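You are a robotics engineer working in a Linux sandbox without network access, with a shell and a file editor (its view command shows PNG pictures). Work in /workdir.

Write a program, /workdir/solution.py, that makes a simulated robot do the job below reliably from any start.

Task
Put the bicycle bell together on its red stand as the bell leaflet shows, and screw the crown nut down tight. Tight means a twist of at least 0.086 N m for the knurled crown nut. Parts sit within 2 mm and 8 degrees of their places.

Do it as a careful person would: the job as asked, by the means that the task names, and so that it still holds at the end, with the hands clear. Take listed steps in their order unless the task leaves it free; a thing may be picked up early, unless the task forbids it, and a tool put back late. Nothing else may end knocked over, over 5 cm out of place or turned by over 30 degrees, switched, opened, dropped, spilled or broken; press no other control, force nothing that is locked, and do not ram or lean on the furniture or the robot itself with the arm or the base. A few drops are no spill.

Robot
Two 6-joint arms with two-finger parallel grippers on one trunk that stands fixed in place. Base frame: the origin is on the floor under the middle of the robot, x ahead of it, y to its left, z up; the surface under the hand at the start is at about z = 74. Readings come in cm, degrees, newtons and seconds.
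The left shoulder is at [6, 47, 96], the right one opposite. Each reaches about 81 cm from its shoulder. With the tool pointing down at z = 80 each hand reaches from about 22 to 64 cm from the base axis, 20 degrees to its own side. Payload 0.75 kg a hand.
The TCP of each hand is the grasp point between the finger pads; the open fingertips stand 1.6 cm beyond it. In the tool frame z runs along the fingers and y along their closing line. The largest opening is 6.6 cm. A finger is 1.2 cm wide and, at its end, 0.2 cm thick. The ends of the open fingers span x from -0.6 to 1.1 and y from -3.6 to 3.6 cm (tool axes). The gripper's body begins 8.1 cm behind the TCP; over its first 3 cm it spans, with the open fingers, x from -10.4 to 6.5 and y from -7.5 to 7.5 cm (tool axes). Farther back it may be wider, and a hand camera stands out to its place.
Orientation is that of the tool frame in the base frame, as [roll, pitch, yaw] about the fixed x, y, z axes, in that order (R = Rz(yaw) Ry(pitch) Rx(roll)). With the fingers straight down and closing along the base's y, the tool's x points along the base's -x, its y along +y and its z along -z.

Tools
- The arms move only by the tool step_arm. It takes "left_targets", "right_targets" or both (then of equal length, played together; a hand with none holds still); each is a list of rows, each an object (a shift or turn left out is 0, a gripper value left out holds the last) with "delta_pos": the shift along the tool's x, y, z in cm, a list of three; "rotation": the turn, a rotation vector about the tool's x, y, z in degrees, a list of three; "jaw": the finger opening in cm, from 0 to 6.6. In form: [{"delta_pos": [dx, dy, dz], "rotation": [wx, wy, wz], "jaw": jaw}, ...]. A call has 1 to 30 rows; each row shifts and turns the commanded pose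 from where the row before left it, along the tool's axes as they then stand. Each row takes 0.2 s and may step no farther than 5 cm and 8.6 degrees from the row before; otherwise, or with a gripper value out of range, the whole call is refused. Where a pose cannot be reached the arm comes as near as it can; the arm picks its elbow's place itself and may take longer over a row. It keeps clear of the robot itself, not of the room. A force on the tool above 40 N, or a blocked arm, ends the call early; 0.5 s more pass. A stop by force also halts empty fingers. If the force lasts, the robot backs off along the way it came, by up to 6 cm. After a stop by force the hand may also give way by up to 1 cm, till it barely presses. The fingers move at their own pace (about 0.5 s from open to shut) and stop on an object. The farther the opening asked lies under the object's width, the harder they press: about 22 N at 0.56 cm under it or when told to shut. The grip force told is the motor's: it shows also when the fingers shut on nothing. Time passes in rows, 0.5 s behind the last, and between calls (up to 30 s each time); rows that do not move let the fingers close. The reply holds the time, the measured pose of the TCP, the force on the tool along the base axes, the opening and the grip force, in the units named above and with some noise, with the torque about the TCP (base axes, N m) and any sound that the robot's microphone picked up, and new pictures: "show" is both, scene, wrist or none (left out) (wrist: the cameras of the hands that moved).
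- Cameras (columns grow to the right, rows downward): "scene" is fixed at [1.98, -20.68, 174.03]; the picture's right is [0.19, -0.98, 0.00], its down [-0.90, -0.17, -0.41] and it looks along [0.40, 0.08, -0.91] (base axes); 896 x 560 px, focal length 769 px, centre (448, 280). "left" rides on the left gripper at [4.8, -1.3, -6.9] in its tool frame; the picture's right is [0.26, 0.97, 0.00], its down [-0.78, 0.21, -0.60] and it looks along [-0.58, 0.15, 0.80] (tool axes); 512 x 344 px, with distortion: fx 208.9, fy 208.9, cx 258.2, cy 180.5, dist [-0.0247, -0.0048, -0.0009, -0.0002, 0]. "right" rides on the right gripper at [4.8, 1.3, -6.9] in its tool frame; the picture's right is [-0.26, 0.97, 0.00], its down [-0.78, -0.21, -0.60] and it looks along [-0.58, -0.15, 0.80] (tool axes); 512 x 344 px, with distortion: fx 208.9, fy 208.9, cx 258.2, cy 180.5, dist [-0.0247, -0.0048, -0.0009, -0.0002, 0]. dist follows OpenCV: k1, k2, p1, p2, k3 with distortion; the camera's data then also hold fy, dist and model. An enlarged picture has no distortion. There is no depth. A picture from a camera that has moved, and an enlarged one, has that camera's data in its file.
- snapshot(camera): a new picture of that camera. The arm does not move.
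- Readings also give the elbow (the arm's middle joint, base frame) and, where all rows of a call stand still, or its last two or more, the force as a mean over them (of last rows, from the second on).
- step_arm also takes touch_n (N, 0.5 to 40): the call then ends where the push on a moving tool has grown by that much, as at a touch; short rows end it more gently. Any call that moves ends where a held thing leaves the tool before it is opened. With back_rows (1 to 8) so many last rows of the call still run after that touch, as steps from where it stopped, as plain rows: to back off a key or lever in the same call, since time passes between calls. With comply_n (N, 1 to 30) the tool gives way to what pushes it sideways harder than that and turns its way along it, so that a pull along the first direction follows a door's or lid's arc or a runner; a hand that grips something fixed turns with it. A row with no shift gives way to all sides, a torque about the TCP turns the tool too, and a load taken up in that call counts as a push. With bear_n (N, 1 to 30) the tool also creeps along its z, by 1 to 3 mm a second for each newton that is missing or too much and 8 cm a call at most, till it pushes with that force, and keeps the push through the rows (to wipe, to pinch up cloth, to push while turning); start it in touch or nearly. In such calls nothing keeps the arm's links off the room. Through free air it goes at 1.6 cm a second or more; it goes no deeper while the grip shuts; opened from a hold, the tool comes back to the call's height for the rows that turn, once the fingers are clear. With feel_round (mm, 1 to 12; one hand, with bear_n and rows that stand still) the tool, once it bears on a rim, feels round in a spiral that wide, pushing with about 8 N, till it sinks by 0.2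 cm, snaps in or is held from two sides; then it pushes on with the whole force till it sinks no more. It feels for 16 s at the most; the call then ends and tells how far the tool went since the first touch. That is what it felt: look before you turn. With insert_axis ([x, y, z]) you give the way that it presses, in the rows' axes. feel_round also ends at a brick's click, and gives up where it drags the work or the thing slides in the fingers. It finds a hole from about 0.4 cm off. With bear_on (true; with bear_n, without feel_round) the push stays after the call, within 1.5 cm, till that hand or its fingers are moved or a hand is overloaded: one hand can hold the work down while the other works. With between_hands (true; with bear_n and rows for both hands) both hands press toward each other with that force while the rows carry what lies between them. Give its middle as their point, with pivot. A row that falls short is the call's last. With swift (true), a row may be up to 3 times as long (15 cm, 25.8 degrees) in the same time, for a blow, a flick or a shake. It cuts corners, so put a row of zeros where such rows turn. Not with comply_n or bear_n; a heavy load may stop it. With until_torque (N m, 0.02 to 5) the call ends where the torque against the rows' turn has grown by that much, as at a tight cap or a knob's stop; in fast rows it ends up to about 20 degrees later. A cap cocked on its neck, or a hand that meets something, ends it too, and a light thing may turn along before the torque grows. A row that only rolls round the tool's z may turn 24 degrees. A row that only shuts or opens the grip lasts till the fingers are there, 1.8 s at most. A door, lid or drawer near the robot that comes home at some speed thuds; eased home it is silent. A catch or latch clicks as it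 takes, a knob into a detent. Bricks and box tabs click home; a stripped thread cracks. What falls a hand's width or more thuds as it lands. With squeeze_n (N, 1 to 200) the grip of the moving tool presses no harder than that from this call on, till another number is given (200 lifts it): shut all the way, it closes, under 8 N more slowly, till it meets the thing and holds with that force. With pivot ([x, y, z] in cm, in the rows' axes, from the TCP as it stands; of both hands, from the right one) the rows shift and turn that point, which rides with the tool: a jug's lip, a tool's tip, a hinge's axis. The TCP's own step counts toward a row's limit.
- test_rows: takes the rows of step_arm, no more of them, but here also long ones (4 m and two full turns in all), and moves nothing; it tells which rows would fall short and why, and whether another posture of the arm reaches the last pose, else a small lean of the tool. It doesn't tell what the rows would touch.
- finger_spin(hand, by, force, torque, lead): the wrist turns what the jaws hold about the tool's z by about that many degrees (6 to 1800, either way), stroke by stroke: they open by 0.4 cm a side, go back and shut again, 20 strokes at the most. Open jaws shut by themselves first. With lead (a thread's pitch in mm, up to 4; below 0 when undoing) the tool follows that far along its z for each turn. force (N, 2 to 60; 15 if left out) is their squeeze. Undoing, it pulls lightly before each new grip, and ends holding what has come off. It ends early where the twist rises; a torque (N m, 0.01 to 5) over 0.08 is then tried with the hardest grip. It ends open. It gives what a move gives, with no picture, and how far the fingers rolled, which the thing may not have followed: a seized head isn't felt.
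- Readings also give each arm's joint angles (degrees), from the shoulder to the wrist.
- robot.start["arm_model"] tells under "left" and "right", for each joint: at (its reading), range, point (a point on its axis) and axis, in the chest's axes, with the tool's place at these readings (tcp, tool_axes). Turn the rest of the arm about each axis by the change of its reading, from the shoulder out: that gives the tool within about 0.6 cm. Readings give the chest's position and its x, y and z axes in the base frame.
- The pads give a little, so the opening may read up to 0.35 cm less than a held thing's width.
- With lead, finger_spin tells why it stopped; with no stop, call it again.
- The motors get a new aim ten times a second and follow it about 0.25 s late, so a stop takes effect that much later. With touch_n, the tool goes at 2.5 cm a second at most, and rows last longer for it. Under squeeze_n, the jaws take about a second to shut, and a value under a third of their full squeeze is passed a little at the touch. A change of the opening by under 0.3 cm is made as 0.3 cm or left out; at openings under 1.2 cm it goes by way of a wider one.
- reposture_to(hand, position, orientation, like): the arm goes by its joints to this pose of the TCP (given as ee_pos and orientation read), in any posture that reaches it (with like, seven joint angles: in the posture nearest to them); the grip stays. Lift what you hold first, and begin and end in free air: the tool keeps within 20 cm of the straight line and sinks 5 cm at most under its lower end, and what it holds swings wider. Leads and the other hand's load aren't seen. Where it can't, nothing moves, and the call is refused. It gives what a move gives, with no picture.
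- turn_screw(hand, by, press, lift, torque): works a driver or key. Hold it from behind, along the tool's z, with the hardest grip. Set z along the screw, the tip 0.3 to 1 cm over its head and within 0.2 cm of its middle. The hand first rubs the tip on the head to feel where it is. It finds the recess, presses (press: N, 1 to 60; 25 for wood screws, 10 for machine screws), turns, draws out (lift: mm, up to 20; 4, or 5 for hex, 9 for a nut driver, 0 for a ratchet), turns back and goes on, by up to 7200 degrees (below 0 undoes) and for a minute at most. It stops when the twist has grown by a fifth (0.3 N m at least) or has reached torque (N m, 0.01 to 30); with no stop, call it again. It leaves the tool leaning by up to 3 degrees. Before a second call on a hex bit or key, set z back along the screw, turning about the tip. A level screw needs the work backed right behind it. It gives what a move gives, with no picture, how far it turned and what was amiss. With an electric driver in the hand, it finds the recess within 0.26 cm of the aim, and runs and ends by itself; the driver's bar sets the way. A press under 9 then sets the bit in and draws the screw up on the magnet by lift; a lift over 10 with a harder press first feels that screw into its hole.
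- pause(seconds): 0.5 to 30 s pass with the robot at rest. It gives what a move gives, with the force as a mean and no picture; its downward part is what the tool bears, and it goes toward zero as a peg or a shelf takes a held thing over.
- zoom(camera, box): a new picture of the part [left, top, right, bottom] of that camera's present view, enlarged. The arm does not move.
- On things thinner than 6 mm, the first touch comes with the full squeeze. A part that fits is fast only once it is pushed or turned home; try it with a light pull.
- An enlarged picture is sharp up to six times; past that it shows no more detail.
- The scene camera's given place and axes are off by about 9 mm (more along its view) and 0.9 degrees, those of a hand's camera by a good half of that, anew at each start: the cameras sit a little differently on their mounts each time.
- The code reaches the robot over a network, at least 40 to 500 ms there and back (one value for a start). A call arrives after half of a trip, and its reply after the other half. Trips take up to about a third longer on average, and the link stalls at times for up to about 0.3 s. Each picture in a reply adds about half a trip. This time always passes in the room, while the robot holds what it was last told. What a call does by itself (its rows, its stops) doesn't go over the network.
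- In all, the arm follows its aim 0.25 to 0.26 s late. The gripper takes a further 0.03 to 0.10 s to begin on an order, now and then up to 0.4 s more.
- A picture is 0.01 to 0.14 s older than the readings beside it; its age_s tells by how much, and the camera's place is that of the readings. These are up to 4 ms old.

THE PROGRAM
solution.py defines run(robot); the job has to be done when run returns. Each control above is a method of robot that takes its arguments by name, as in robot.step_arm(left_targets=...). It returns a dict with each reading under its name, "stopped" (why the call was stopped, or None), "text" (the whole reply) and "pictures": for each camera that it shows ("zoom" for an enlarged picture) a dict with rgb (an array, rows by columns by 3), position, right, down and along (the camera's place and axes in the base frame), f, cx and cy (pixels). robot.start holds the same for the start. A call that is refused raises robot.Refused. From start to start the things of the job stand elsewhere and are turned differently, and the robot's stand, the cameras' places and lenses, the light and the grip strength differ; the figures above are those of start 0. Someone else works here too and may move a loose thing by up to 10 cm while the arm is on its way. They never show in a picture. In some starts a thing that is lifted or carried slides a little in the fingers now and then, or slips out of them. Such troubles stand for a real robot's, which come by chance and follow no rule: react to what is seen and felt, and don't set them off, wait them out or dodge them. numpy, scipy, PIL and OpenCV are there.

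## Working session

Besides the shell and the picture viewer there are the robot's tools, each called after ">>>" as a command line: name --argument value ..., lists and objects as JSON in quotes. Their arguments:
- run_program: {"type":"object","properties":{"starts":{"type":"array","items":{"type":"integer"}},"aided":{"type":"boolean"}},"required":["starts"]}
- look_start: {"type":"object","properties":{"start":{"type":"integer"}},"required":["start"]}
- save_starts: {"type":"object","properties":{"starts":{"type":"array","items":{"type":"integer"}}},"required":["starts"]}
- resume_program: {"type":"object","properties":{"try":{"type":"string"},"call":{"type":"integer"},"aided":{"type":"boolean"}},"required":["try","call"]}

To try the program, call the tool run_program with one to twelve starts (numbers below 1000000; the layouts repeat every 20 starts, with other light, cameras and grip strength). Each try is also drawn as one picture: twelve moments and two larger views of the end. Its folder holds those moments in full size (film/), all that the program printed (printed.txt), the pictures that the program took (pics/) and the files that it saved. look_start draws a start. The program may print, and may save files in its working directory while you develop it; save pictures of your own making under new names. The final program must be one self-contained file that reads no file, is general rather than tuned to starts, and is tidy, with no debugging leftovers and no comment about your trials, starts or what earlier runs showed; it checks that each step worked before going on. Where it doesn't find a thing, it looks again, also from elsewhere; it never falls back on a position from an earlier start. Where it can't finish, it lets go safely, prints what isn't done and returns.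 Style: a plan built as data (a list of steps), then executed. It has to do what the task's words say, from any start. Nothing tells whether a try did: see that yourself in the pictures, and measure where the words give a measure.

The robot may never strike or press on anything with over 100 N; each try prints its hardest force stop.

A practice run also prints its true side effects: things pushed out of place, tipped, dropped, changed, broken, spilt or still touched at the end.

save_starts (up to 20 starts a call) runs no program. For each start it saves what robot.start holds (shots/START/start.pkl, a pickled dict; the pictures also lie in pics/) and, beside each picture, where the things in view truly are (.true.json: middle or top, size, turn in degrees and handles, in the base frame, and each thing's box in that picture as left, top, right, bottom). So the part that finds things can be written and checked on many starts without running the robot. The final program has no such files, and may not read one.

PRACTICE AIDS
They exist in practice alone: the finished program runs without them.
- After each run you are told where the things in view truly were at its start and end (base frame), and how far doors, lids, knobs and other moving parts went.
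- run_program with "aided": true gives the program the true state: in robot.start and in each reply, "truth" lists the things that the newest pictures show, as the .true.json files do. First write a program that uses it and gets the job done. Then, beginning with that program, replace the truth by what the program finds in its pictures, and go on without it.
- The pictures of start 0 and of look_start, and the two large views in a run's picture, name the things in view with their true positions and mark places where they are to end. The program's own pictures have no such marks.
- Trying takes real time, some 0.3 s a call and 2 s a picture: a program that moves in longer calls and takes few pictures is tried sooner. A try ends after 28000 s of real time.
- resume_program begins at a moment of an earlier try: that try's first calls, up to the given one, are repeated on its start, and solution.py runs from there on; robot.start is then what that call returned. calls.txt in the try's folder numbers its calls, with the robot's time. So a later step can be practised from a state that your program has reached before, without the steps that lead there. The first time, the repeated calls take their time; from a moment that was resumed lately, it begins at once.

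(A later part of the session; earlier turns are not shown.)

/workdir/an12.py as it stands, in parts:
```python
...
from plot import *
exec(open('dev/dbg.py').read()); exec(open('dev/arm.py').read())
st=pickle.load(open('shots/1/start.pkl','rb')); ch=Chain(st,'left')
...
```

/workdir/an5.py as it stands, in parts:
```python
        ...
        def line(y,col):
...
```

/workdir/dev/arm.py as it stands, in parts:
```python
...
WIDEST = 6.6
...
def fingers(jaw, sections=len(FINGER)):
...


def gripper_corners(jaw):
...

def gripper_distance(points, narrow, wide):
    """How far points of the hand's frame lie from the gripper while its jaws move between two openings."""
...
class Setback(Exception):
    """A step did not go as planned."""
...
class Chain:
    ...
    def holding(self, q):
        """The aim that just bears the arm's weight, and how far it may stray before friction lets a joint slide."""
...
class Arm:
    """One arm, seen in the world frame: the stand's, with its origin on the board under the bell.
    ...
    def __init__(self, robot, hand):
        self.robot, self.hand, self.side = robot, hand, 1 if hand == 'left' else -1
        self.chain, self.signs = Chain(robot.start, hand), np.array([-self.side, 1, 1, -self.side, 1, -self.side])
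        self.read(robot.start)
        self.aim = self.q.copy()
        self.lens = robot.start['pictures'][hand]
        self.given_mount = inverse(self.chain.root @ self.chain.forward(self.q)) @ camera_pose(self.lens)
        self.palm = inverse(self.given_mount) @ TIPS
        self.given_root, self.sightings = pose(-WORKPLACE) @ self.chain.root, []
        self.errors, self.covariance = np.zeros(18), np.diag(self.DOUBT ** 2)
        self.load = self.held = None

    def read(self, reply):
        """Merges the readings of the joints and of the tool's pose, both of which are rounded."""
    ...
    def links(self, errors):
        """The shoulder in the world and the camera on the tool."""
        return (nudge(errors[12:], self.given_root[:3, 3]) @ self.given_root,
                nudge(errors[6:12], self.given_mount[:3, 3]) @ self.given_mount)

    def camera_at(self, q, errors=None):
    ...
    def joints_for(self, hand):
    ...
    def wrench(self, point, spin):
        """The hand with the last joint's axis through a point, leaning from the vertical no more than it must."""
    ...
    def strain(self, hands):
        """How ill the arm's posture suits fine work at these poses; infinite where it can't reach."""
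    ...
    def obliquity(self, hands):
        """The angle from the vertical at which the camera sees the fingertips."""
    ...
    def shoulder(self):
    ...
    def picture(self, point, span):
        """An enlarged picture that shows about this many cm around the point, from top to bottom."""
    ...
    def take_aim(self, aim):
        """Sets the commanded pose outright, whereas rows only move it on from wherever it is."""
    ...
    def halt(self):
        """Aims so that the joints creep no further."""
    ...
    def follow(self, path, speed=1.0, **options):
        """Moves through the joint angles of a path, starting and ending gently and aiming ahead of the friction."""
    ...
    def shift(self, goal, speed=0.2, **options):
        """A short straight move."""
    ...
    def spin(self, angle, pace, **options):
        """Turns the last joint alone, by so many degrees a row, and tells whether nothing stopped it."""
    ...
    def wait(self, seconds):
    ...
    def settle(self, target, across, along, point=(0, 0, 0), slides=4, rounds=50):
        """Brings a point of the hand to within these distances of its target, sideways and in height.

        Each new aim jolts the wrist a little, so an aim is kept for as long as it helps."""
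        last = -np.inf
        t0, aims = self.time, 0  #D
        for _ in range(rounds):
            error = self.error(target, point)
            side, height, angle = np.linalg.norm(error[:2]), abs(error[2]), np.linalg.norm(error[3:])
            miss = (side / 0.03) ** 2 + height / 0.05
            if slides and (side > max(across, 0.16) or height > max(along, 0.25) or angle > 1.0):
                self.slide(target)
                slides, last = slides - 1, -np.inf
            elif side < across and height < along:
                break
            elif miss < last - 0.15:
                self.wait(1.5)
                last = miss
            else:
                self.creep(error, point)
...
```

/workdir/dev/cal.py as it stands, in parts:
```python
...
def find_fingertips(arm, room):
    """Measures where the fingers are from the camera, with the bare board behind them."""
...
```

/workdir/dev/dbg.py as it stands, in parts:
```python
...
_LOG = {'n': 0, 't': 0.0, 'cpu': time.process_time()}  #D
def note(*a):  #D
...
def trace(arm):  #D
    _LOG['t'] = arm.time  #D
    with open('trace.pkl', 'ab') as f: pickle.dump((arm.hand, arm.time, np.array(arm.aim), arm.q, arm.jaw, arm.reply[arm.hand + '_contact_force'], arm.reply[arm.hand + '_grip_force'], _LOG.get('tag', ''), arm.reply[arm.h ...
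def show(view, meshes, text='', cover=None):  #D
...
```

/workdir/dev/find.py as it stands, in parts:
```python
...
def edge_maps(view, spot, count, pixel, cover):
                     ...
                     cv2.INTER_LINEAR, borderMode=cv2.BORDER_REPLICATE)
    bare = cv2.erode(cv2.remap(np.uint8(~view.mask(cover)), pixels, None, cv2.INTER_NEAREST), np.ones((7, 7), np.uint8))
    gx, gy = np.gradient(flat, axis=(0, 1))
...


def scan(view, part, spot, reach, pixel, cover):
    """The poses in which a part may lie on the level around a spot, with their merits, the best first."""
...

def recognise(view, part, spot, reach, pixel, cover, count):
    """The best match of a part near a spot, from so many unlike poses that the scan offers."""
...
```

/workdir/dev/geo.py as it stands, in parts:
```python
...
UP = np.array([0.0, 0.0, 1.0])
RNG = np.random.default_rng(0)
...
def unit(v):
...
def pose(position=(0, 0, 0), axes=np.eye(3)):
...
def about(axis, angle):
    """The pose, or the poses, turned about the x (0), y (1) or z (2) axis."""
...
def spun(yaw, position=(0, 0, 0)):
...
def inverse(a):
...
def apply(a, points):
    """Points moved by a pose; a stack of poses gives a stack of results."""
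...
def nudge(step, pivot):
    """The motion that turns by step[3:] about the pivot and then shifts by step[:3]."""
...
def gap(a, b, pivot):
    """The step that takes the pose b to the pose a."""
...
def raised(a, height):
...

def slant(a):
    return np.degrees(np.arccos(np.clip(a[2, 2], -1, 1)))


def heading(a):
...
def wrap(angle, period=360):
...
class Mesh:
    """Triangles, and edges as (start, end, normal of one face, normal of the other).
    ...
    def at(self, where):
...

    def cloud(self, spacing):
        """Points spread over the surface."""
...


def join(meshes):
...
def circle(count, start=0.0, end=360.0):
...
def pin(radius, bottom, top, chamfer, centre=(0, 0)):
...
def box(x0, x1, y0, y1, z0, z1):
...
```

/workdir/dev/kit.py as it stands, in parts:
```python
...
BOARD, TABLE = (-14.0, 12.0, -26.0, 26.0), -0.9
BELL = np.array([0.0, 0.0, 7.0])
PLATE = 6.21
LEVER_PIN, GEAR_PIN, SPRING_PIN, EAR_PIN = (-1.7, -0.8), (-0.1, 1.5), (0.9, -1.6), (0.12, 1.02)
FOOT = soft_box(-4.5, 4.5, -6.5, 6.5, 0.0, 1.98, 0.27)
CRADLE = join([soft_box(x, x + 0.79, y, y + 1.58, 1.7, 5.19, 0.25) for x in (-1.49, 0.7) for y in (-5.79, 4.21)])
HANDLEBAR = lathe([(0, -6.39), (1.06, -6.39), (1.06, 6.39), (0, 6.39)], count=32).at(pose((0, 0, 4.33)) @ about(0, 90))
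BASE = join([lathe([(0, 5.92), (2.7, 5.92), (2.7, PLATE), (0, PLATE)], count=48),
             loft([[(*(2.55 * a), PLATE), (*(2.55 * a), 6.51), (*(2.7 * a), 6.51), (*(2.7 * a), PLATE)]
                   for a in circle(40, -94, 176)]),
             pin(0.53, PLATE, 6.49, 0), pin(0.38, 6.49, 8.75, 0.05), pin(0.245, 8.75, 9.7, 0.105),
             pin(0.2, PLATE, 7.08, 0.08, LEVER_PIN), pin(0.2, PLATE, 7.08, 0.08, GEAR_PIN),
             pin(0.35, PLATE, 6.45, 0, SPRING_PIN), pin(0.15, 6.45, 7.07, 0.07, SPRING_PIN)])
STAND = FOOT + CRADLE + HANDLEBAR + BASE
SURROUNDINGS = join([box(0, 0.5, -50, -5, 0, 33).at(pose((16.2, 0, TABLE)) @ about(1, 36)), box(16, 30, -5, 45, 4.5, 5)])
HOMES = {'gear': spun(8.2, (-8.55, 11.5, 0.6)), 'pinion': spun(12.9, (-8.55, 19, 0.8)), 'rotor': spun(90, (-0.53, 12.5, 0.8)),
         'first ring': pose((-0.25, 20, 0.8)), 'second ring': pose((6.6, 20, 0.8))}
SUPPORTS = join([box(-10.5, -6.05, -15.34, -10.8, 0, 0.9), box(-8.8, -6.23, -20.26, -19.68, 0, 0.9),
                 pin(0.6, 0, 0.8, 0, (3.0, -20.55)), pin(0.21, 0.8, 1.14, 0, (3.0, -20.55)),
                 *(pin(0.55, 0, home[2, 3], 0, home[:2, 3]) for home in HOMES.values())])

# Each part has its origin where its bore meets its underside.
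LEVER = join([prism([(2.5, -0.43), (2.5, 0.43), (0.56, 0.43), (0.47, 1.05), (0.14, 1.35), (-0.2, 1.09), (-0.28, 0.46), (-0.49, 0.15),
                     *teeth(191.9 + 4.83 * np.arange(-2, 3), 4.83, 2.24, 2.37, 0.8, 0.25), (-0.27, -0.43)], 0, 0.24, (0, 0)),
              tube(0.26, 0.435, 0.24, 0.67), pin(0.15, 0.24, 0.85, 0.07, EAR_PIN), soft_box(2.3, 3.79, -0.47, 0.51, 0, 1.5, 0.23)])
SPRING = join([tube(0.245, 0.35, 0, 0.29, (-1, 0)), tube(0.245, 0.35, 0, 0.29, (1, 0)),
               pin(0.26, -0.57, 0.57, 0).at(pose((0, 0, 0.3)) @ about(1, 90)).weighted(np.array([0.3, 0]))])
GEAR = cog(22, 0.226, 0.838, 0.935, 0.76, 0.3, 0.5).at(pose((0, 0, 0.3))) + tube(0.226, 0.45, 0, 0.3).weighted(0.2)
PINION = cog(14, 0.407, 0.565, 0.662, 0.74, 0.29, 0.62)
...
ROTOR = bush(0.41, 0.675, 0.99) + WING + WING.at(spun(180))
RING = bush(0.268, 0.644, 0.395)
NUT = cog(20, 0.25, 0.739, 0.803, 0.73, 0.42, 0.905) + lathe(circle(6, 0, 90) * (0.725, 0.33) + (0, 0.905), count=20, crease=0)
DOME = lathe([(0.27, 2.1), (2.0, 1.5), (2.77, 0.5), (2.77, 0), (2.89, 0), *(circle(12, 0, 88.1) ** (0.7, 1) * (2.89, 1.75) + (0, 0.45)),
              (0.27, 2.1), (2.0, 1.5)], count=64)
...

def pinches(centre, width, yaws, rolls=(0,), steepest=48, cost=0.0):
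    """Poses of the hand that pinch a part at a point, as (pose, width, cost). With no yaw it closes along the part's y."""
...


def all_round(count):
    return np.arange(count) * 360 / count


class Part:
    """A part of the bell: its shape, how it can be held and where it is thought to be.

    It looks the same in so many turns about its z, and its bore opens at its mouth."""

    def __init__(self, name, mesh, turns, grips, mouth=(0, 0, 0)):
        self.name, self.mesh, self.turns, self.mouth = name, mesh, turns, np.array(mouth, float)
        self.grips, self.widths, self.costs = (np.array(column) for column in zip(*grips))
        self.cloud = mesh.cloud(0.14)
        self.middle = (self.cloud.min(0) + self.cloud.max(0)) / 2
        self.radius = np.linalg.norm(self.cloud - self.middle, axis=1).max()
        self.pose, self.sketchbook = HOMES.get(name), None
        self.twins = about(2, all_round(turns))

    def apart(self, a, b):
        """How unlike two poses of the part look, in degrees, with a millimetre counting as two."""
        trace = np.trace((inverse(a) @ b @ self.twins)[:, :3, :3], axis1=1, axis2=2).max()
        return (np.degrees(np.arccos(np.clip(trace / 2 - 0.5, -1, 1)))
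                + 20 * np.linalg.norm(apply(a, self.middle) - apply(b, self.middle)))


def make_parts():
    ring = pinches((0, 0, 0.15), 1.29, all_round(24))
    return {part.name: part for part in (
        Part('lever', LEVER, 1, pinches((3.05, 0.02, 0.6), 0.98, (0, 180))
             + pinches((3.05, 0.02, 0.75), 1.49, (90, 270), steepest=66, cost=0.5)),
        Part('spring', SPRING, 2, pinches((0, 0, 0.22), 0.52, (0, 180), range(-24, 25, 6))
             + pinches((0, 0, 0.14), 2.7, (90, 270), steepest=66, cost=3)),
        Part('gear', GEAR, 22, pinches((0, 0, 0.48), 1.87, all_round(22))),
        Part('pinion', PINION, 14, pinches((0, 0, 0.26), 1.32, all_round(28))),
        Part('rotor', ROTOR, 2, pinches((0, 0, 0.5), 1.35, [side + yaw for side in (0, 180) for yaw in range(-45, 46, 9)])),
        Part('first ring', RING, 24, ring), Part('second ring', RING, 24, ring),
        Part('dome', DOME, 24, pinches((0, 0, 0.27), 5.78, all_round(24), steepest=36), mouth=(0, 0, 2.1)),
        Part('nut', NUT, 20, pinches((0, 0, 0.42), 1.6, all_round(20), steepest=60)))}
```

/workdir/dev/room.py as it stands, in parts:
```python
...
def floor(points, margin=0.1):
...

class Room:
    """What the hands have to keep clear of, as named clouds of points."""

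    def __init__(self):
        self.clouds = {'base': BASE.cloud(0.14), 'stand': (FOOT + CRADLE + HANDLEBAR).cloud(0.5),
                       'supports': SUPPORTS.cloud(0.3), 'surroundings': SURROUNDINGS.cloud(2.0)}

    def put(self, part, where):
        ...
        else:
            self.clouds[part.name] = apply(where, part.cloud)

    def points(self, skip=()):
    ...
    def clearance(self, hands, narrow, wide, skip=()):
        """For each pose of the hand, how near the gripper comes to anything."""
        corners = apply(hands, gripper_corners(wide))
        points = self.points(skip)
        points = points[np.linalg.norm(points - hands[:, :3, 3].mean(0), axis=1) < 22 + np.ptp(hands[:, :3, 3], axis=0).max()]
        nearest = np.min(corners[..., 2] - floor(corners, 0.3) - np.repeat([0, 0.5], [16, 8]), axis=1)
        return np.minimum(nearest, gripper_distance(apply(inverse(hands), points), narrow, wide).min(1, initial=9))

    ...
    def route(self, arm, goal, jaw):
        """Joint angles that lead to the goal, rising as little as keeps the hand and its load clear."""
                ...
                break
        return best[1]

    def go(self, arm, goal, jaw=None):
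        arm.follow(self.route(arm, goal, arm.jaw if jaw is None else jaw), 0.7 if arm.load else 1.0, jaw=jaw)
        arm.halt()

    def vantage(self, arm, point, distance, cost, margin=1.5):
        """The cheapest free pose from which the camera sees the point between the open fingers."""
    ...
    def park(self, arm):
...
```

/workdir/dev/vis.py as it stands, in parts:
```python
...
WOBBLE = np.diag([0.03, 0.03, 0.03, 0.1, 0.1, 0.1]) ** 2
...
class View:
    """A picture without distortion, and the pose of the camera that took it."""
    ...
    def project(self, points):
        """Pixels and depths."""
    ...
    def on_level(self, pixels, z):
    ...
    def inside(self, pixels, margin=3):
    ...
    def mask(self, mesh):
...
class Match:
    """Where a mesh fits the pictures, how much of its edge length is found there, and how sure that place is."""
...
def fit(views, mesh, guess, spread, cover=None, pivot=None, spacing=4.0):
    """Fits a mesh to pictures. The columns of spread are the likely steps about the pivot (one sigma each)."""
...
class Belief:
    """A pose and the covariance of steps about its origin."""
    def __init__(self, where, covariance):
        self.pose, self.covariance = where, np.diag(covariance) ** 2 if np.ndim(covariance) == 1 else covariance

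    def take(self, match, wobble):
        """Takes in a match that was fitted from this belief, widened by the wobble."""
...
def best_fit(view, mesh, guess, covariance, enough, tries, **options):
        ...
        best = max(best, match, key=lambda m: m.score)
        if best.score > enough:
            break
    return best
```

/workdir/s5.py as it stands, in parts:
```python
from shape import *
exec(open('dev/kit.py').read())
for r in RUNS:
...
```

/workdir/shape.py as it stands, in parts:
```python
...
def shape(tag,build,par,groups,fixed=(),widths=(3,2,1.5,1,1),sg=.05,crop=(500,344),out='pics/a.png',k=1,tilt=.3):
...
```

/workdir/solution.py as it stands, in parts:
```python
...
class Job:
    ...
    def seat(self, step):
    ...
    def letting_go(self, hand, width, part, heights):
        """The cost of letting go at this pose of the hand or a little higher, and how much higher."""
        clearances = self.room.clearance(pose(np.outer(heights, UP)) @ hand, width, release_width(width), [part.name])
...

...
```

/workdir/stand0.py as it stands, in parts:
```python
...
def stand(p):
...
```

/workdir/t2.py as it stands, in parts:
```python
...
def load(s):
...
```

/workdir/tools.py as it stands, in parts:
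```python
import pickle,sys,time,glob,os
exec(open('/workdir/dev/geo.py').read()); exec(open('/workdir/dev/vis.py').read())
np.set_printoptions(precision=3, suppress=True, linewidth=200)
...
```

```bash
cd /workdir && cp -r dev dev_old5 && python3 - <<'EOF'
import re
def sub(f,a,b,n=1):
    s=open(f).read(); assert s.count(a)>=1,(f,a); open(f,'w').write(s.replace(a,b) if n==0 else s.replace(a,b,n))
# geo
sub('dev/geo.py','''def slant(a):
    return np.degrees(np.arccos(np.clip(a[2, 2], -1, 1)))
''','''def drawn_back(hand, height):
    """A pose of the hand, raised at right angles to its closing line."""
    return pose(height * unit(UP - hand[2, 1] * hand[:3, 1])) @ hand


def slant(a):
    return np.degrees(np.arccos(np.clip(a[..., 2, 2], -1, 1)))
''')
sub('dev/geo.py','''    def cloud(self, spacing):''','''    def over(self, height):
        return Mesh(self.triangles[self.triangles[..., 2].max(1) > height], self.edges, self.weights)

    def cloud(self, spacing):''')
# vis
sub('dev/vis.py','''        if best.score > enough:
            break
    return best
''','''        if best.score > enough:
            break
    return best


def refit(view, mesh, guess, usual, unusual, **options):
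    """The fit within the usual spread about the guess, unless the unusual one holds a clearly better fit."""
    near = best_fit(view, mesh, guess, usual, 0.55, 2, **options)
    far = best_fit(view, mesh, guess, usual + unusual, near.score + 0.15, 2 if near.score > 0.4 else 6, **options)
    far = best_fit(view, mesh, far.pose, usual, 0, 1, **options)
    _LOG['refit'] = '%.2f/%.2f n%d' % (near.score, far.score, near.count)  #D
    return far if far.score > near.score + 0.04 else near


def sigmas(*values):
    return np.diag(np.square(values))
''')
# arm
sub('dev/arm.py','''        self.load = self.held = None
''','''        self.world, self.load, self.held, self.width = pose(), None, None, None
''')
sub('dev/arm.py','''        return (nudge(errors[12:], self.given_root[:3, 3]) @ self.given_root,''','''        return (self.world @ nudge(errors[12:], self.given_root[:3, 3]) @ self.given_root,''')
sub('dev/arm.py','''        last = -np.inf
        t0, aims''','''        self.wait(0.5)
        last = -np.inf
        t0, aims''')
# kit
sub('dev/kit.py','''SUPPORTS = join([box(-10.5, -6.05, -15.34, -10.8, 0, 0.9), box(-8.8, -6.23, -20.26, -19.68, 0, 0.9),
                 pin(0.6, 0, 0.8, 0, (3.0, -20.55)), pin(0.21, 0.8, 1.14, 0, (3.0, -20.55)),
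                 *(pin(0.55, 0, home[2, 3], 0, home[:2, 3]) for home in HOMES.values())])
''','''BLOCKS = box(-10.5, -6.05, -15.34, -10.8, 0, 0.9) + box(-8.8, -6.23, -20.26, -19.68, 0, 0.9)
PEGS = join([pin(0.6, 0, 0.8, 0, (3.0, -20.55)), pin(0.21, 0.8, 1.14, 0, (3.0, -20.55)),
             *(pin(0.55, 0, home[2, 3], 0, home[:2, 3]) for home in HOMES.values())])
# The heights of the table, the board, the blocks and the stand's foot.
LEVELS = np.array([TABLE, 0, 0.9, 1.98])
''')
s=open('dev/kit.py').read(); s=s[:s.index('def pinches')]+'''def all_round(count):
    return np.arange(count) * 360 / count


def pinches(centre, width, yaws, rolls=(0,), cost=0.0):
    """Poses of the hand that pinch a part at a point, as (pose, width, cost). With no yaw it closes along the part's y."""
    hands = (spun(np.array(yaws), centre)[:, None, None, None] @ about(0, np.array(rolls))[:, None, None]
             @ about(1, all_round(60))[:, None] @ pose(np.outer((-0.25, 0, 0.25), (1, 0, 0))))
    costs = cost + (wrap(np.array(rolls), 90)[:, None, None] / 12) ** 2 + np.array([0.25, 0, 0.25]) + np.zeros(hands.shape[:4])
    return [(hand, width, each) for hand, each in zip(hands.reshape(-1, 4, 4), costs.ravel())]


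class Part:
    """A part of the bell: its shape, how it can be held and where it is thought to be.

    It looks the same in so many turns about its z, its bore opens at its mouth, and the jaws open by the slack to
    let it go. Its spot is the point under it where it was last known to be."""

    def __init__(self, name, mesh, turns, grips, mouth=(0, 0, 0), slack=0.6):
        self.name, self.mesh, self.turns, self.mouth, self.slack = name, mesh, turns, np.array(mouth, float), slack
        self.grips, self.widths, self.costs = (np.array(column) for column in zip(*grips))
        self.cloud = mesh.cloud(0.14)
        self.middle = (self.cloud.min(0) + self.cloud.max(0)) / 2
        self.radius = np.linalg.norm(self.cloud - self.middle, axis=1).max()
        self.twins = about(2, all_round(turns))
        self.pose, self.spot, self.sketchbook = HOMES.get(name), np.zeros(3), None

    def under(self, where):
        return np.r_[apply(where, self.middle)[:2], apply(where, self.cloud)[:, 2].min()]

    def nearest_twin(self, where, other):
        twins = where @ self.twins
        return twins[np.argmax(np.sum(twins[:, :3, :3] * other[:3, :3], axis=(1, 2)))]

    def apart(self, a, b):
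        """How unlike two poses of the part look, in degrees, with a millimetre counting as two."""
        step = gap(self.nearest_twin(a, b), b, apply(b, self.middle))
        return np.linalg.norm(step[3:]) + 20 * np.linalg.norm(apply(a, self.middle) - apply(b, self.middle))


def make_parts():
    ring = pinches((0, 0, 0.15), 1.29, all_round(24))
    return {part.name: part for part in (
        Part('lever', LEVER, 1, pinches((3.05, 0.02, 0.6), 0.98, (0, 180))
             + pinches((3.05, 0.02, 0.75), 1.49, (90, 270), cost=0.5)),
        Part('spring', SPRING, 2, pinches((0, 0, 0.28), 0.52, (0, 180), np.add.outer((0, 90), range(-18, 19, 6)).ravel()), slack=0.4),
        Part('gear', GEAR, 22, pinches((0, 0, 0.48), 1.87, all_round(22))),
        Part('pinion', PINION, 14, pinches((0, 0, 0.26), 1.32, all_round(28))),
        Part('rotor', ROTOR, 2, pinches((0, 0, 0.5), 1.35, np.add.outer((0, 180), range(-45, 46, 9)).ravel())),
        Part('first ring', RING, 24, ring), Part('second ring', RING, 24, ring),
        Part('dome', DOME, 24, pinches((0, 0, 0.27), 5.78, all_round(24)), mouth=(0, 0, 2.1)),
        Part('nut', NUT, 20, pinches((0, 0, 0.42), 1.6, all_round(20))))}
'''
open('dev/kit.py','w').write(s)
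# room
sub('dev/room.py','''class Room:''','''def headroom(hands, jaw):
    """For each pose of the hand, how far the gripper stays over board and table."""
    corners = apply(hands, gripper_corners(jaw))
    return np.min(corners[..., 2] - floor(corners) - np.repeat([0, 0.3], [16, 8]), axis=-1)


class Room:''')
sub('dev/room.py','''        self.clouds = {'base': BASE.cloud(0.14), 'stand': (FOOT + CRADLE + HANDLEBAR).cloud(0.5),
                       'supports': SUPPORTS.cloud(0.3), 'surroundings': SURROUNDINGS.cloud(2.0)}
''','''        rim = np.array([(BOARD[i], BOARD[j], 0) for i, j in ((0, 2), (1, 2), (1, 3), (0, 3))])
        self.clouds = {'base': BASE.cloud(0.14), 'stand': (FOOT + CRADLE + HANDLEBAR).cloud(0.5),
                       'supports': (BLOCKS + PEGS).cloud(0.3), 'surroundings': SURROUNDINGS.cloud(2.0),
                       'rim': np.linspace(rim, np.roll(rim, 1, axis=0), 150).reshape(-1, 3)}
''')
sub('dev/room.py','''            self.clouds[part.name] = apply(where, part.cloud)
''','''            self.clouds[part.name], part.spot = apply(where, part.cloud), part.under(where)
''')
sub('dev/room.py','''        corners = apply(hands, gripper_corners(wide))
        points = self.points(skip)''','''        points = self.points(skip)''')
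sub('dev/room.py','''        nearest = np.min(corners[..., 2] - floor(corners, 0.3) - np.repeat([0, 0.5], [16, 8]), axis=1)
        return np.minimum(nearest, gripper''','''        return np.minimum(headroom(hands, wide), gripper''')
sub('dev/room.py','''                break
        return best[1]
''','''                break
        if best[0] < 0: note('   tight route', best[0])  #D
        return best[1]
''')
sub('dev/room.py','''        arm.follow(self.route(''','''        if goal is None:
            raise Setback('there is no room for the hand')
        arm.follow(self.route(''')
# find
sub('dev/find.py','view.mask(cover)','view.mask(cover.over(spot[2] + 0.25))')
s=open('dev/find.py').read(); s=s[:s.index('def recognise')]+'''def rating(match):
    return (match.score - 0.1) * match.count ** 0.5


def recognise(view, part, spot, cover):
    """The best merit of a part near a spot in a close picture, and its likeliest poses."""
    merits, poses = scan(view, part, spot, 1.0, 0.025, cover)
    guesses, matches = [], []
    for guess in poses[:300]:
        if len(guesses) < 8 and all(part.apart(guess, other) > 25 for other in guesses):
            guesses.append(guess)
            match = Match(guess)
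            for spread in ((0.06, 0.06, 0.3, 7, 7, 5), (0.03, 0.03, 0.3, 4, 4, 3)):
                match = fit([view], part.mesh, match.pose, np.array(spread), cover, apply(match.pose, part.middle))
            matches.append(match)
    return merits[0], [match.pose for match in sorted(matches, key=rating, reverse=True)[:4]]


def reconcile(views, covers, part, guess, tilt):
    """The pose near a guess that suits pictures from several sides, each a little off, and its match in each."""
    stray, matches = sigmas(0.08, 0.08, 0.08, tilt / 4, tilt / 4, 1), []
    for doubt in (sigmas(0.2, 0.2, 0.4, tilt, tilt, 4), sigmas(0.2, 0.2, 0.2, tilt / 2, tilt / 2, 2)):
        belief, matches = Belief(guess, doubt), []
        for view, cover in zip(views, covers):
            matches.append(best_fit(view, part.mesh, belief.pose, belief.covariance + stray, 1, 2, cover=cover))
            if matches[-1].score > 0.15:
                belief.take(matches[-1], stray)
        guess = belief.pose
    return guess, matches
'''
open('dev/find.py','w').write(s)
sub('dev/vis.py',"self.pose, self.covariance = where, np.diag(covariance) ** 2 if np.ndim(covariance) == 1 else covariance","self.pose, self.covariance = where, covariance")
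open('dev/dbg.py','a').write('''def spy(arm, *names):  #D
    if 'truth' not in arm.robot.start: return  #D
    T = arm.robot.snapshot(camera=arm.hand)['truth']  #D
    for t in T + arm.robot.start['truth']:  #D
        if t['name'] == 'bell stand': _LOG.setdefault('S', np.array(t['centre']) * (1, 1, 0) + (0, 0, 74.9))  #D
    for t in T:  #D
        if any(n.split()[-1] == t['name'].split()[-1] for n in names): note('      truth', t['name'], np.array(t['centre']) - _LOG.get('S', 0), 'yaw', t['yaw'], 'tilt', t['tilt'])  #D
''')
EOF
cat > dev/bench.py <<'EOF'


# ---------------------------------------------------------------- looking

# The share of a thing's edges that a picture has to show for it to count as seen.
SEEN = 0.25
# Where a part may come to rest on the stand.
ON_STAND = np.array([(0, 0, PLATE), (0, 0, 7.0), *((x, y, 1.98) for x in (-3, 3) for y in (-3, 3))])


def cells(xs, ys):
    spots = np.array([(x, y, 0.0) for y in ys for x in xs if -20 < x < 14 and abs(y) < 45]).reshape(-1, 3)
    return spots + np.outer(floor(spots), UP)


class Bench:
    """The arms, the parts, and what the hands' cameras tell about them."""

    def __init__(self, robot):
        self.room, self.parts, self.fitted = Room(), make_parts(), []
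        self.arms = {hand: Arm(robot, hand) for hand in ('left', 'right')}
        self.arm = self.arms['left']
        for part in self.parts.values():
            self.room.put(part, part.pose)

    def use(self, arm):
        """Only one arm is over the table at a time."""
        if arm is not self.arm:
            self.room.park(self.arm)
            self.arm = arm

    def cover(self, view, but=None, drift=pose()):
        """All that may hide a thing in a picture."""
        placed = [part.mesh.at(part.pose) for part in self.parts.values() if part is not but and part.pose is not None]
        meshes = [view.fingers, join([STAND, PEGS, *placed]).at(drift)]
        if self.arm.load:
            meshes.append(self.arm.load.mesh.at(view.hand @ self.arm.held))
        return join(meshes)

    def overlook(self, point, distance, angle=0, unlike=np.zeros(3)):
        """Brings a camera to look at a point, at about this angle from the vertical and unlike another line of sight."""
        offsets = self.room.points()[::8] - point
        offsets = offsets[(offsets[:, 2] > 1.2) & (np.linalg.norm(offsets, axis=1) < 14)]
        outward = unit(point * (1, 1, 0)) * np.exp(-np.linalg.norm(point[:2]) / 10)
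        ways = []
        for arm in self.arms.values():
            def cost(sight, q):
                blocked = np.any(np.sum(offsets ** 2, 1) - (sight @ offsets.T) ** 2 < 1.2, axis=-1)
                return (((np.degrees(np.arccos(sight[..., 2])) - angle) / (12 if angle else 32)) ** 2 + 2 * blocked
                        + sight @ (5 * unlike - 3 * outward) + np.maximum(50 - q[..., 2], 0) / 40
                        + np.abs(q[..., 3:] - arm.q[3:]).max(-1) / 300 + 0.8 * (arm is not self.arm))

            hand = self.room.vantage(arm, point, distance, cost)
            if hand is not None:
                ways.append((cost(unit((hand @ inverse(arm.palm))[:3, 3] - point), arm.joints_for(hand)), arm, hand))
        if ways:
            _, arm, hand = min(ways, key=lambda way: way[0])
            self.use(arm)
            self.room.go(arm, hand, WIDEST)
        return bool(ways)

    # Finding parts

    def sees(self, spot):
        """Whether the camera has the ground around a spot in plain view."""
        view = View(self.arm.lens, self.arm.camera_at(self.arm.q))
        points = spot + 6 * np.c_[circle(8), np.zeros(8)]
        points = points[(np.abs(points[:, :2]) > (4.6, 6.6)).any(1) | (spot[2] > 1)]
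        sight = view.eye - spot
        return (unit(sight)[2] > 0.8 and 20 < np.linalg.norm(sight) < 36 and view.inside(view.project(points)[0], 25).all()
                and not view.hidden(points, fingers(self.arm.jaw).at(self.arm.pose) + STAND).any())

    def survey(self, spots):
        """A picture of the ground around each spot that a camera can get to."""
        _LOG['tag'] = 'survey'  #D
        spots, pictures = list(spots), []
        while spots:
            in_view = [self.sees(spot) for spot in spots]
            spot = spots.pop(np.argmax(in_view))
            if any(in_view) or self.overlook(spot, 27):
                pictures.append((self.arm.picture(spot, 17.5), spot))
        return pictures

    def follow_leads(self, part, pictures):
        """Examines the places that look most like the part, till it is found."""
        leads, tried = [], []
        for view, spot in pictures:
            merits, poses = scan(view, part, spot, 4.2, 0.06, self.cover(view))
            middle = apply(poses[0], part.middle)
            sink = 0 if spot[2] > 1 else floor(middle) - spot[2]
            middle = view.on_level(view.project(middle)[0], middle[2] + sink)
            leads.append((merits[0], np.r_[middle[:2], spot[2] + sink]))
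        leads.sort(key=lambda lead: -lead[0])
        note('leads', part.name, *['%.2f %s' % (m, p.round(1)) for m, p in leads[:5]])  #D
        for merit, spot in leads:
            if merit > 0.3 and len(tried) < 4 and all(np.linalg.norm(spot - other) > 1 for other in tried):
                tried.append(spot)
                if self.examine(part, spot):
                    for merit, other in leads if _LOG.get('false') else []:  #D
                        if np.linalg.norm(other - spot) > 6: where = part.pose; note('FALSE?'); self.examine(part, other); self.room.put(part, where); break  #D
                    return True
        return False

    def examine(self, part, spot):
        """Looks closely at a spot from two sides, and notes the part's pose if it lies there."""
        _LOG['tag'] = 'examine %s %.2f %.2f %.2f' % (part.name, *spot)  #D
        views, sight = [], np.zeros(3)
        point = spot + UP * part.middle[2]
        for _ in range(2):
            if not self.overlook(point, 16, 27, sight):
                return False
            views.append(self.arm.picture(point, 2.1 * part.radius + 2.2))
            sight = unit(views[-1].eye - point)
        covers = [self.cover(view, part) for view in views]
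        merits, options = [], []
        for order in (slice(None), slice(None, None, -1)):
            merit, guesses = recognise(views[order][0], part, spot, covers[order][0])
            merits.append(merit)
            upright = [spun(heading(guess), apply(guess, part.middle)) @ pose(-part.middle) for guess in guesses if slant(guess) < 25]
            for guess, tilt in [(guess, 6) for guess in guesses] + [(guess, 0.05) for guess in upright[:1]]:
                where, matches = reconcile(views[order], covers[order], part, guess, tilt)
                level = LEVELS[np.argmin(np.abs(LEVELS - where[2, 3]))]
                flat = tilt < 1 and abs(level - where[2, 3]) < 0.3
                sunk = max(spot[2] - 0.3 - (spot[2] < 1) * (spot[2] - TABLE) - part.under(where)[2], 0)
                options.append((sum(map(rating, matches)) * (1 + 0.15 * flat + 0.05 * where[2, 2] - sunk), min(m.score for m in matches),
                                spun(heading(where), (*where[:2, 3], level)) if flat else where))
        _, score, where = max(options, key=lambda option: option[0])
        for v, c in zip(views, covers): show(v, part.mesh.at(where), '%s %.2f' % (part.name, score), c)  #D
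        note('EXAMINE', part.name, 'merits', merits, 'score', score, apply(where, part.middle), 'tilt %d yaw %d' % (slant(where), heading(where)), 'low %.2f' % part.under(where)[2], 'sights %.2f' % (sight @ unit(views[0].eye - point)), '|', *['%.1f t%d z%.2f,' % (o[0], slant(o[2]), part.under(o[2])[2]) for o in sorted(options, key=lambda o: -o[0])[:5]]); spy(self.arm, part.name)  #D
        found = score > SEEN and np.mean(merits) > 0.3
        if found:
            self.room.put(part, where)
        return found

    def search(self, part):
        """Looks for a part where it last was, then around there, then all over the table."""
        if self.examine(part, part.spot):
            return
        near = cells(*(part.spot[:2, None] + (-8, 0, 8)))
        everywhere = cells((-16, -8, 0, 8, 13), range(-44, 37, 8))
        for spots in (np.r_[near, ON_STAND] if np.linalg.norm(part.spot[:2]) < 10 else near, np.r_[everywhere, ON_STAND]):
            if self.follow_leads(part, self.survey(spots)):
                return
        raise Setback(f'the {part.name} was not found')

    # Measuring

    def look_at(self, part, guess, usual, unusual, drift=pose()):
        """Where the camera sees a part that lies about at the guess. If it doesn't, the part counts as lost."""
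        middle = apply(guess, part.middle)
        view = self.arm.picture(middle, 2.1 * part.radius + 0.3 + 4 * unusual[0, 0] ** 0.5)
        match = refit(view, part.mesh, guess, usual + WOBBLE, unusual, cover=self.cover(view, part, drift), pivot=middle)
        show(view, part.mesh.at(match.pose), '%s %.2f' % (part.name, match.score), view.fingers)  #D
        note('look', part.name, _LOG['refit'], gap(match.pose, guess, middle))  #D
        if match.score < SEEN:
            self.room.put(part, None)
            raise Setback(f'the {part.name} is not where it was expected')
        return match.pose

    def check_load(self):
        """Measures how the part lies in the fingers, and tells how far its farthest point has moved."""
        arm, part = self.arm, self.arm.load
        view = arm.picture(apply(arm.pose @ arm.held, part.middle), 2.1 * part.radius + 1.0)
        view.camera = inverse(arm.palm)
        match = refit(view, part.mesh, arm.held, sigmas(0.06, 0.03, 0.06, 2, 3, 2), sigmas(0.2, 0.05, 0.25, 6, 10, 4),
                      cover=fingers(arm.jaw), pivot=np.zeros(3))
        show(view, part.mesh.at(match.pose), 'held %.2f' % match.score, fingers(arm.jaw))  #D
        note('held', part.name, _LOG['refit'], gap(match.pose, arm.held, np.zeros(3)), 'jaw', arm.jaw)  #D
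        if match.score < SEEN:
            raise Setback(f'the {part.name} has shifted in the fingers')
        moved = np.linalg.norm(apply(match.pose, part.cloud) - apply(arm.held, part.cloud), axis=1).max()
        arm.held = match.pose
        return moved

    def drift(self):
        """How far the arm's idea of the stand is off in its present posture. A stand that has slid takes the world along."""
        arm = self.arm
        hidden = self.parts['dome'] in (arm.load, *self.fitted)
        for span in (12, 20) if hidden else (7.5, 16):
            view = arm.picture(BELL - 0.8 * UP, span)
            cover = self.cover(view)
            match = refit(view, STAND, pose(), arm.doubt(arm.q, BELL) + 2 * WOBBLE, sigmas(0.4, 0.4, 0, 0, 0, 2), cover=cover, pivot=BELL)
            show(view, STAND.at(match.pose), 'stand %.2f' % match.score, cover)  #D
            note('drift', _LOG['refit'], gap(match.pose, pose(), BELL))  #D
            if match.score > 0.3:
                break
        else:
            raise Setback('the stand is not where it was')
        slide = spun(heading(match.pose), apply(match.pose, BELL) * (1, 1, 0))
        if np.linalg.norm(slide[:2, 3]) < 0.25 and abs(heading(slide)) < 1.5:
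            return match.pose
        note('STAND SLID')  #D
        for each in self.arms.values():
            each.world = inverse(slide) @ each.world
        for part in self.parts.values():
            if part.pose is not None and part not in self.fitted:
                self.room.put(part, inverse(slide) @ part.pose)
        return inverse(slide) @ match.pose
EOF
cat > dev/job.py <<'EOF'


# ---------------------------------------------------------------- handling the parts

SQUEEZE = 10
# The highest cost of a way to move a part that is still worth trying.
AWKWARD = 25.0


def crowding(clearance):
    return np.where(clearance < 0.04, np.inf, (np.maximum(0.3 - clearance, 0) / 0.2) ** 2)


class Seat:
    """A part's place and yaw, the heights of the pin ends that its mouth has to pass, and how far it may drop.

    A part that sits on a pin of another one names that carrier and the pin's end on it."""

    def __init__(self, name, place, tips, yaw=0.0, drop=0.3, carrier=None, pin_end=None):
        self.name, self.pose, self.tips, self.carrier, self.pin_end = name, spun(yaw, place), np.array(tips), carrier, pin_end
        self.heights = np.linspace(0.08, drop, 4)


class Job(Bench):
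    # Planning

    def target(self, seat):
        """The seat's pose, following the carrier's pin where there is one."""
        if seat.carrier is None:
            return seat.pose
        end = apply(self.parts[seat.carrier.name].pose, seat.pin_end)[:2]
        if seat.name != 'spring':
            return pose((*end, seat.pose[2, 3]))
        x, y = SPRING_PIN - end
        return spun(np.degrees(np.arctan2(y, x)), (*(end + SPRING_PIN) / 2, seat.pose[2, 3]))

    def rests(self, part):
        """Poses in which to put a part down on a free place that both hands reach, and their costs."""
        spots = cells((-10,), range(-8, 9, 2))
        loose = [other.spot for other in self.parts.values() if other is not part and other.pose is not None]
        room = np.linalg.norm(spots[:, None] - np.reshape(loose, (-1, 3)), axis=2).min(1, initial=7)
        middle = np.mean([arm.shoulder[1] for arm in self.arms.values()])
        spot = spots[np.argmax(room - np.abs(spots[:, 1] - middle) / 10)]
        tilts = np.arange(-108, 109, 9)
        lying = np.r_[about(0, tilts), about(1, tilts)] @ pose(-part.middle)
        lying = pose(np.outer(-apply(lying, part.cloud)[..., 2].min(1), UP)) @ lying
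        targets = spun(all_round(8) + RNG.uniform(0, 45), spot)[:, None] @ lying
        return targets.reshape(-1, 4, 4), np.tile(np.abs(tilts) / 7, 16)

    def taking(self, part, grip):
        """The cost of the room that the fingers have when they close on a part."""
        hand, width = part.pose @ part.grips[grip], part.widths[grip]
        own = gripper_distance(apply(inverse(part.grips[grip]), part.cloud), width + 0.1, width + 1).min()
        hands = np.array([drawn_back(hand, height) for height in (0, 1, 3)])
        return crowding(self.room.clearance(hands, width, width + part.slack + 0.3, [part.name]).min() if own > 0 else 0)

    def letting_go(self, part, hand, width, heights):
        """The cost of letting go at this pose of the hand or a little higher, and how much higher."""
        hands = pose(np.outer(heights, UP)) @ hand
        costs = crowding(self.room.clearance(hands, width, width + part.slack, [part.name])) + 4 * heights
        return costs.min(), heights[costs.argmin()]

    def best_way(self, part, targets, costs, heights, watch):
        """The cheapest way to take a part to one of the targets, as arm, grip's number and target; or None.

        To watch is to want the camera high over the target."""
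        best, picks, places = (AWKWARD, None), {}, {}
        for arm in [self.arm] if self.arm.load else self.arms.values():
            if arm.load:
                grips, widths, fetching = inverse(arm.held)[None], [arm.width], np.zeros(1)
            else:
                grips, widths, hands = part.grips, part.widths, part.pose @ part.grips
                fetching = (part.costs + 0.6 * arm.strain(hands) + ((180 - slant(hands)) / 50) ** 2 + (arm.obliquity(hands) / 50) ** 2
                            + 0.3 * (arm is not self.arm) + AWKWARD * (headroom(hands, widths.min()) < 0))
            target, grip = np.nonzero((targets[:, 2, :3] @ grips[:, :3, 2].T < -0.55) & (np.add.outer(costs, fetching) < AWKWARD))
            hands = targets[target] @ grips[grip]
            total = (costs[target] + fetching[grip] + arm.strain(hands) + watch * (arm.obliquity(hands) / 20) ** 2
                     + AWKWARD * (headroom(raised(hands, heights[-1]), min(widths)) < 0))
            for k in np.argsort(total):
                if total[k] >= best[0]:
                    break
                if grip[k] not in picks:
                    picks[grip[k]] = 0 if arm.load else self.taking(part, grip[k])
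                if total[k] + picks[grip[k]] < best[0]:
                    key = tuple(np.round(hands[k, :3], 2).ravel())
                    if key not in places:
                        places[key] = self.letting_go(part, hands[k], widths[grip[k]], heights)[0]
                    cost = total[k] + picks[grip[k]] + places[key]
                    best = min(best, (cost, (arm, grip[k], targets[target[k]])), key=lambda way: way[0])
        note('way', part.name, 'seat' if watch else 'rest', float(best[0]), *(() if best[1] is None else (best[1][0].hand, 'tilt %d' % slant(best[1][2]))))  #D
        return best[1]

    def way_to_seat(self, seat):
        part = self.parts[seat.name]
        return self.best_way(part, self.target(seat) @ part.twins, np.zeros(part.turns), seat.heights, True)

    def way_to_rest(self, part):
        way = self.best_way(part, *self.rests(part), np.array([0.05, 0.2, 0.4]), False)
        if way is None:
            raise Setback(f'there is no way to move the {part.name}')
        return way

    # Acting

    def pick(self, part, arm, grip):
        self.use(arm)
        _LOG['tag'] = 'pick ' + part.name  #D
        hand, width = part.grips[grip], part.widths[grip]
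        opening, tilt = width + part.slack + 0.3, 0.5 if slant(part.pose) < 1 else 3
        self.room.go(arm, drawn_back(part.pose @ hand, 3.0), opening)
        note('pick', part.name, arm.hand, 'q', arm.q.round(), 'w', width, 'tool z', hand[:3, 2], 'y', hand[:3, 1])  #D
        seen = self.look_at(part, part.pose, sigmas(0.12, 0.12, 0.08, tilt, tilt, 3), sigmas(0.3, 0.3, 0.1, tilt, tilt, 6))
        arm.shift(drawn_back(seen @ hand, 0.45))
        arm.halt()
        seen = self.look_at(part, seen, sigmas(0.05, 0.05, 0.05, tilt / 2, tilt / 2, 1), sigmas(0.15, 0.15, 0.1, tilt, tilt, 4))
        arm.settle(seen @ hand, 0.07, 0.05, rounds=25)
        held = inverse(arm.pose) @ seen
        arm.grip(0, squeeze_n=SQUEEZE)
        arm.wait(1.0)
        self.room.put(part, None)
        note('gripped', part.name, arm.jaw, arm.reply[arm.hand + '_grip_force'], gap(inverse(arm.pose) @ seen, held, np.zeros(3)))  #D
        if not max(width - 0.45, 0.3) < arm.jaw < width + 0.15:
            arm.grip(opening)
            raise Setback(f'the fingers missed the {part.name}')
        arm.load, arm.held, arm.width = part, held, width
        arm.shift(raised(arm.pose, max(10.2 - part.spot[2], 2) if part.spot[2] > 6 else 2), 0.15)
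        arm.halt()
        self.check_load()

    def release(self):
        """Lets go and draws the hand back."""
        arm, part = self.arm, self.arm.load
        self.room.put(part, arm.pose @ arm.held)
        arm.load = None
        arm.grip(arm.width + part.slack)
        note('released', arm.jaw, gap(arm.pose @ arm.held, part.pose, part.pose[:3, 3]))  #D
        arm.shift(drawn_back(arm.pose, max(10.5 - arm.pose[2, 3], 2) if arm.pose[2, 3] > 6 else 2), 0.25)

    def lay_down(self):
        """Puts the held part on the board, as nearly upright as the hand can."""
        arm, part = self.arm, self.arm.load
        _LOG['tag'] = 'lay ' + part.name  #D
        target = self.way_to_rest(part)[2]
        hand = target @ inverse(arm.held)
        hand = raised(hand, self.letting_go(part, hand, arm.width, np.array([0.05, 0.2, 0.4]))[1])
        self.room.go(arm, raised(hand, 1.5))
        arm.shift(raised(hand, 0.3))
        arm.settle(hand, 0.3, 0.06, slides=2, rounds=12)
        arm.picture(apply(target, part.middle), 2.1 * part.radius + 2)  #D
        self.release()
        self.room.put(part, None)
        part.spot[2] = 0

    def hover(self, seat):
        """Holds the part over its seat, and returns the hand's pose at the seat and the height to let go from."""
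        arm, part = self.arm, self.arm.load
        for _ in range(4):
            way = self.way_to_seat(seat)
            if way is None:
                break
            target = way[2]
            self.room.go(arm, raised(target @ inverse(arm.held), seat.tips[0] - apply(target, part.mouth)[2] + 0.9))
            drift, moved = self.drift(), self.check_load()
            cost, height = self.letting_go(part, target @ inverse(arm.held), arm.width, seat.heights)
            note('hover q', arm.q.round(), 'oblique %d' % arm.obliquity(arm.pose), 'release', height, float(cost), 'moved', moved)  #D
            if moved < 0.3 and cost < AWKWARD:
                return drift @ target, height
        raise Setback(f'the {part.name} lies badly in the fingers')

    def engage(self, target, tip, across):
        """Lowers the part's mouth over the end of a pin, and tells whether it went freely."""
        arm, part = self.arm, self.arm.load
        rise = tip - apply(target, part.mouth)[2]
        for _ in range(3):
            arm.settle(raised(target, rise + 0.25) @ inverse(arm.held), across, 0.1, apply(arm.held, part.mouth))
            if self.check_load() < 0.15:
                break
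        goal, before = raised(target, rise - 0.25), apply(arm.held, part.mouth)
        arm.settle(goal @ inverse(arm.held), 1.5 * across, 0.06, before, slides=0 if across < 0.1 else 2)
        self.check_load()
        miss = apply(arm.pose @ arm.held, part.mouth) - apply(goal, part.mouth)
        note('engaged', miss)  #D
        return miss[2] < 0.16 and np.linalg.norm(miss[:2]) < 0.25

    def insert(self, seat):
        arm, part = self.arm, self.arm.load
        _LOG['tag'] = 'insert ' + part.name  #D
        for _ in range(3):
            target, height = self.hover(seat)
            if all(self.engage(target, tip, 0.04 if tip == seat.tips[-1] else 0.1) for tip in seat.tips):
                arm.settle(raised(target, height) @ inverse(arm.held), 0.15, 0.08, apply(arm.held, part.mouth), slides=2, rounds=15)
                arm.picture(apply(target, part.middle), 2.1 * part.radius + 1)  #D
                self.release()
                self.room.put(part, self.target(seat))
                return
            arm.shift(raised(arm.pose, seat.tips[0] - seat.tips[-1] + 0.9))
        raise Setback(f'the {part.name} does not go onto its pin')

    def inspect(self, seat):
        """Checks from the side that a part sits in its place."""
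        part = self.parts[seat.name]
        _LOG['tag'] = 'inspect ' + part.name  #D
        self.overlook(apply(part.pose, part.middle), 14, 42)
        drift = self.drift()
        where = inverse(drift) @ self.look_at(part, drift @ part.pose, sigmas(0.04, 0.04, 0.08, 2, 2, 5),
                                              sigmas(0.1, 0.1, 0.4, 6, 6, 8), drift)
        where = part.nearest_twin(where, seat.pose)
        self.room.put(part, where)
        miss = gap(where, seat.pose, seat.pose[:3, 3])
        note('INSPECT', part.name, miss); spy(self.arm, part.name)  #D
        if not self.is_seated(seat):
            raise Setback(f'the {part.name} does not sit in its place')

    def is_seated(self, seat):
        part = self.parts[seat.name]
        where = part.nearest_twin(part.pose, seat.pose)
        miss = gap(where, seat.pose, seat.pose[:3, 3])
        return np.linalg.norm(miss[:2]) < 0.2 and abs(miss[2]) < 0.2 and slant(where) < 10 and (part.turns > 2 or abs(miss[5]) < 7)

    def back_off(self):
        """Notes a part that has left the fingers, and lifts the hand clear."""
        arm = self.arm
        arm.wait(1.0)
        if arm.load and arm.jaw < 0.55 * arm.width:
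            spot = arm.load.under(arm.pose @ arm.held)
            spot[2] = PLATE if np.linalg.norm(spot[:2]) < 2.7 else floor(spot)
            arm.load.spot, arm.load = spot, None
            note('DROPPED', spot)  #D
        if arm.pose[2, 3] < 12:
            arm.shift(drawn_back(arm.pose, 3))
            arm.halt()

    # Steps of the plan

    def make_room(self):
        for arm in self.arms.values():
            arm.halt()
            self.room.park(arm)

    def calibrate(self, hand):
        _LOG['tag'] = 'cal'  #D
        self.use(self.arms[hand])
        calibrate(self.arm, self.room)
        find_fingertips(self.arm, self.room)

    def take_stock(self, *names):
        """Finds the parts that lie about. One that isn't found now is searched for when its turn comes."""
        pictures = self.survey(cells((-12, -4, 4, 12), range(-32, 25, 8)))
        for name in names:
            self.follow_leads(self.parts[name], pictures)

    def mount(self, seat):
        """Takes a part from wherever it lies to its seat, by way of the board if it has to be turned over."""
        part = self.parts[seat.name]
        note('=====', part.name)  #D
        for _ in range(5):
            if self.arm.load:
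                self.lay_down()
            if part.pose is None:
                self.search(part)
            if self.is_seated(seat):
                break
            way = self.way_to_seat(seat)
            self.pick(part, *(way or self.way_to_rest(part))[:2])
            if way:
                self.insert(seat)
                break
        else:
            raise Setback(f'the {part.name} does not come to lie upright')
        self.inspect(seat)
        if seat.carrier:
            self.inspect(seat.carrier)
        self.fitted.append(part)

    def sight_nut(self):
        """Where the arm sees the nut on its thread, and how high it stands there."""
        nut = self.parts['nut']
        drift = self.drift()
        seen = self.look_at(nut, drift @ pose(UP * nut.pose[2, 3]), sigmas(0.03, 0.03, 0.1, 0.3, 0.3, 5),
                            sigmas(0.05, 0.05, 0.2, 0, 0, 4), drift)
        self.room.put(nut, inverse(drift) @ seen)
        note('NUT', nut.pose[:3, 3]); spy(self.arm, 'nut', 'dome', 'stand')  #D
        return seen[:3, 3], nut.pose[2, 3]

    def take_nut(self, hand, squeeze):
        """Grips the nut, aiming a little low, since turning makes the hand climb."""
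        arm = self.arm
        arm.settle(hand, 0.07, 0.08, rounds=12)
        aim, play = arm.chain.holding(arm.q)
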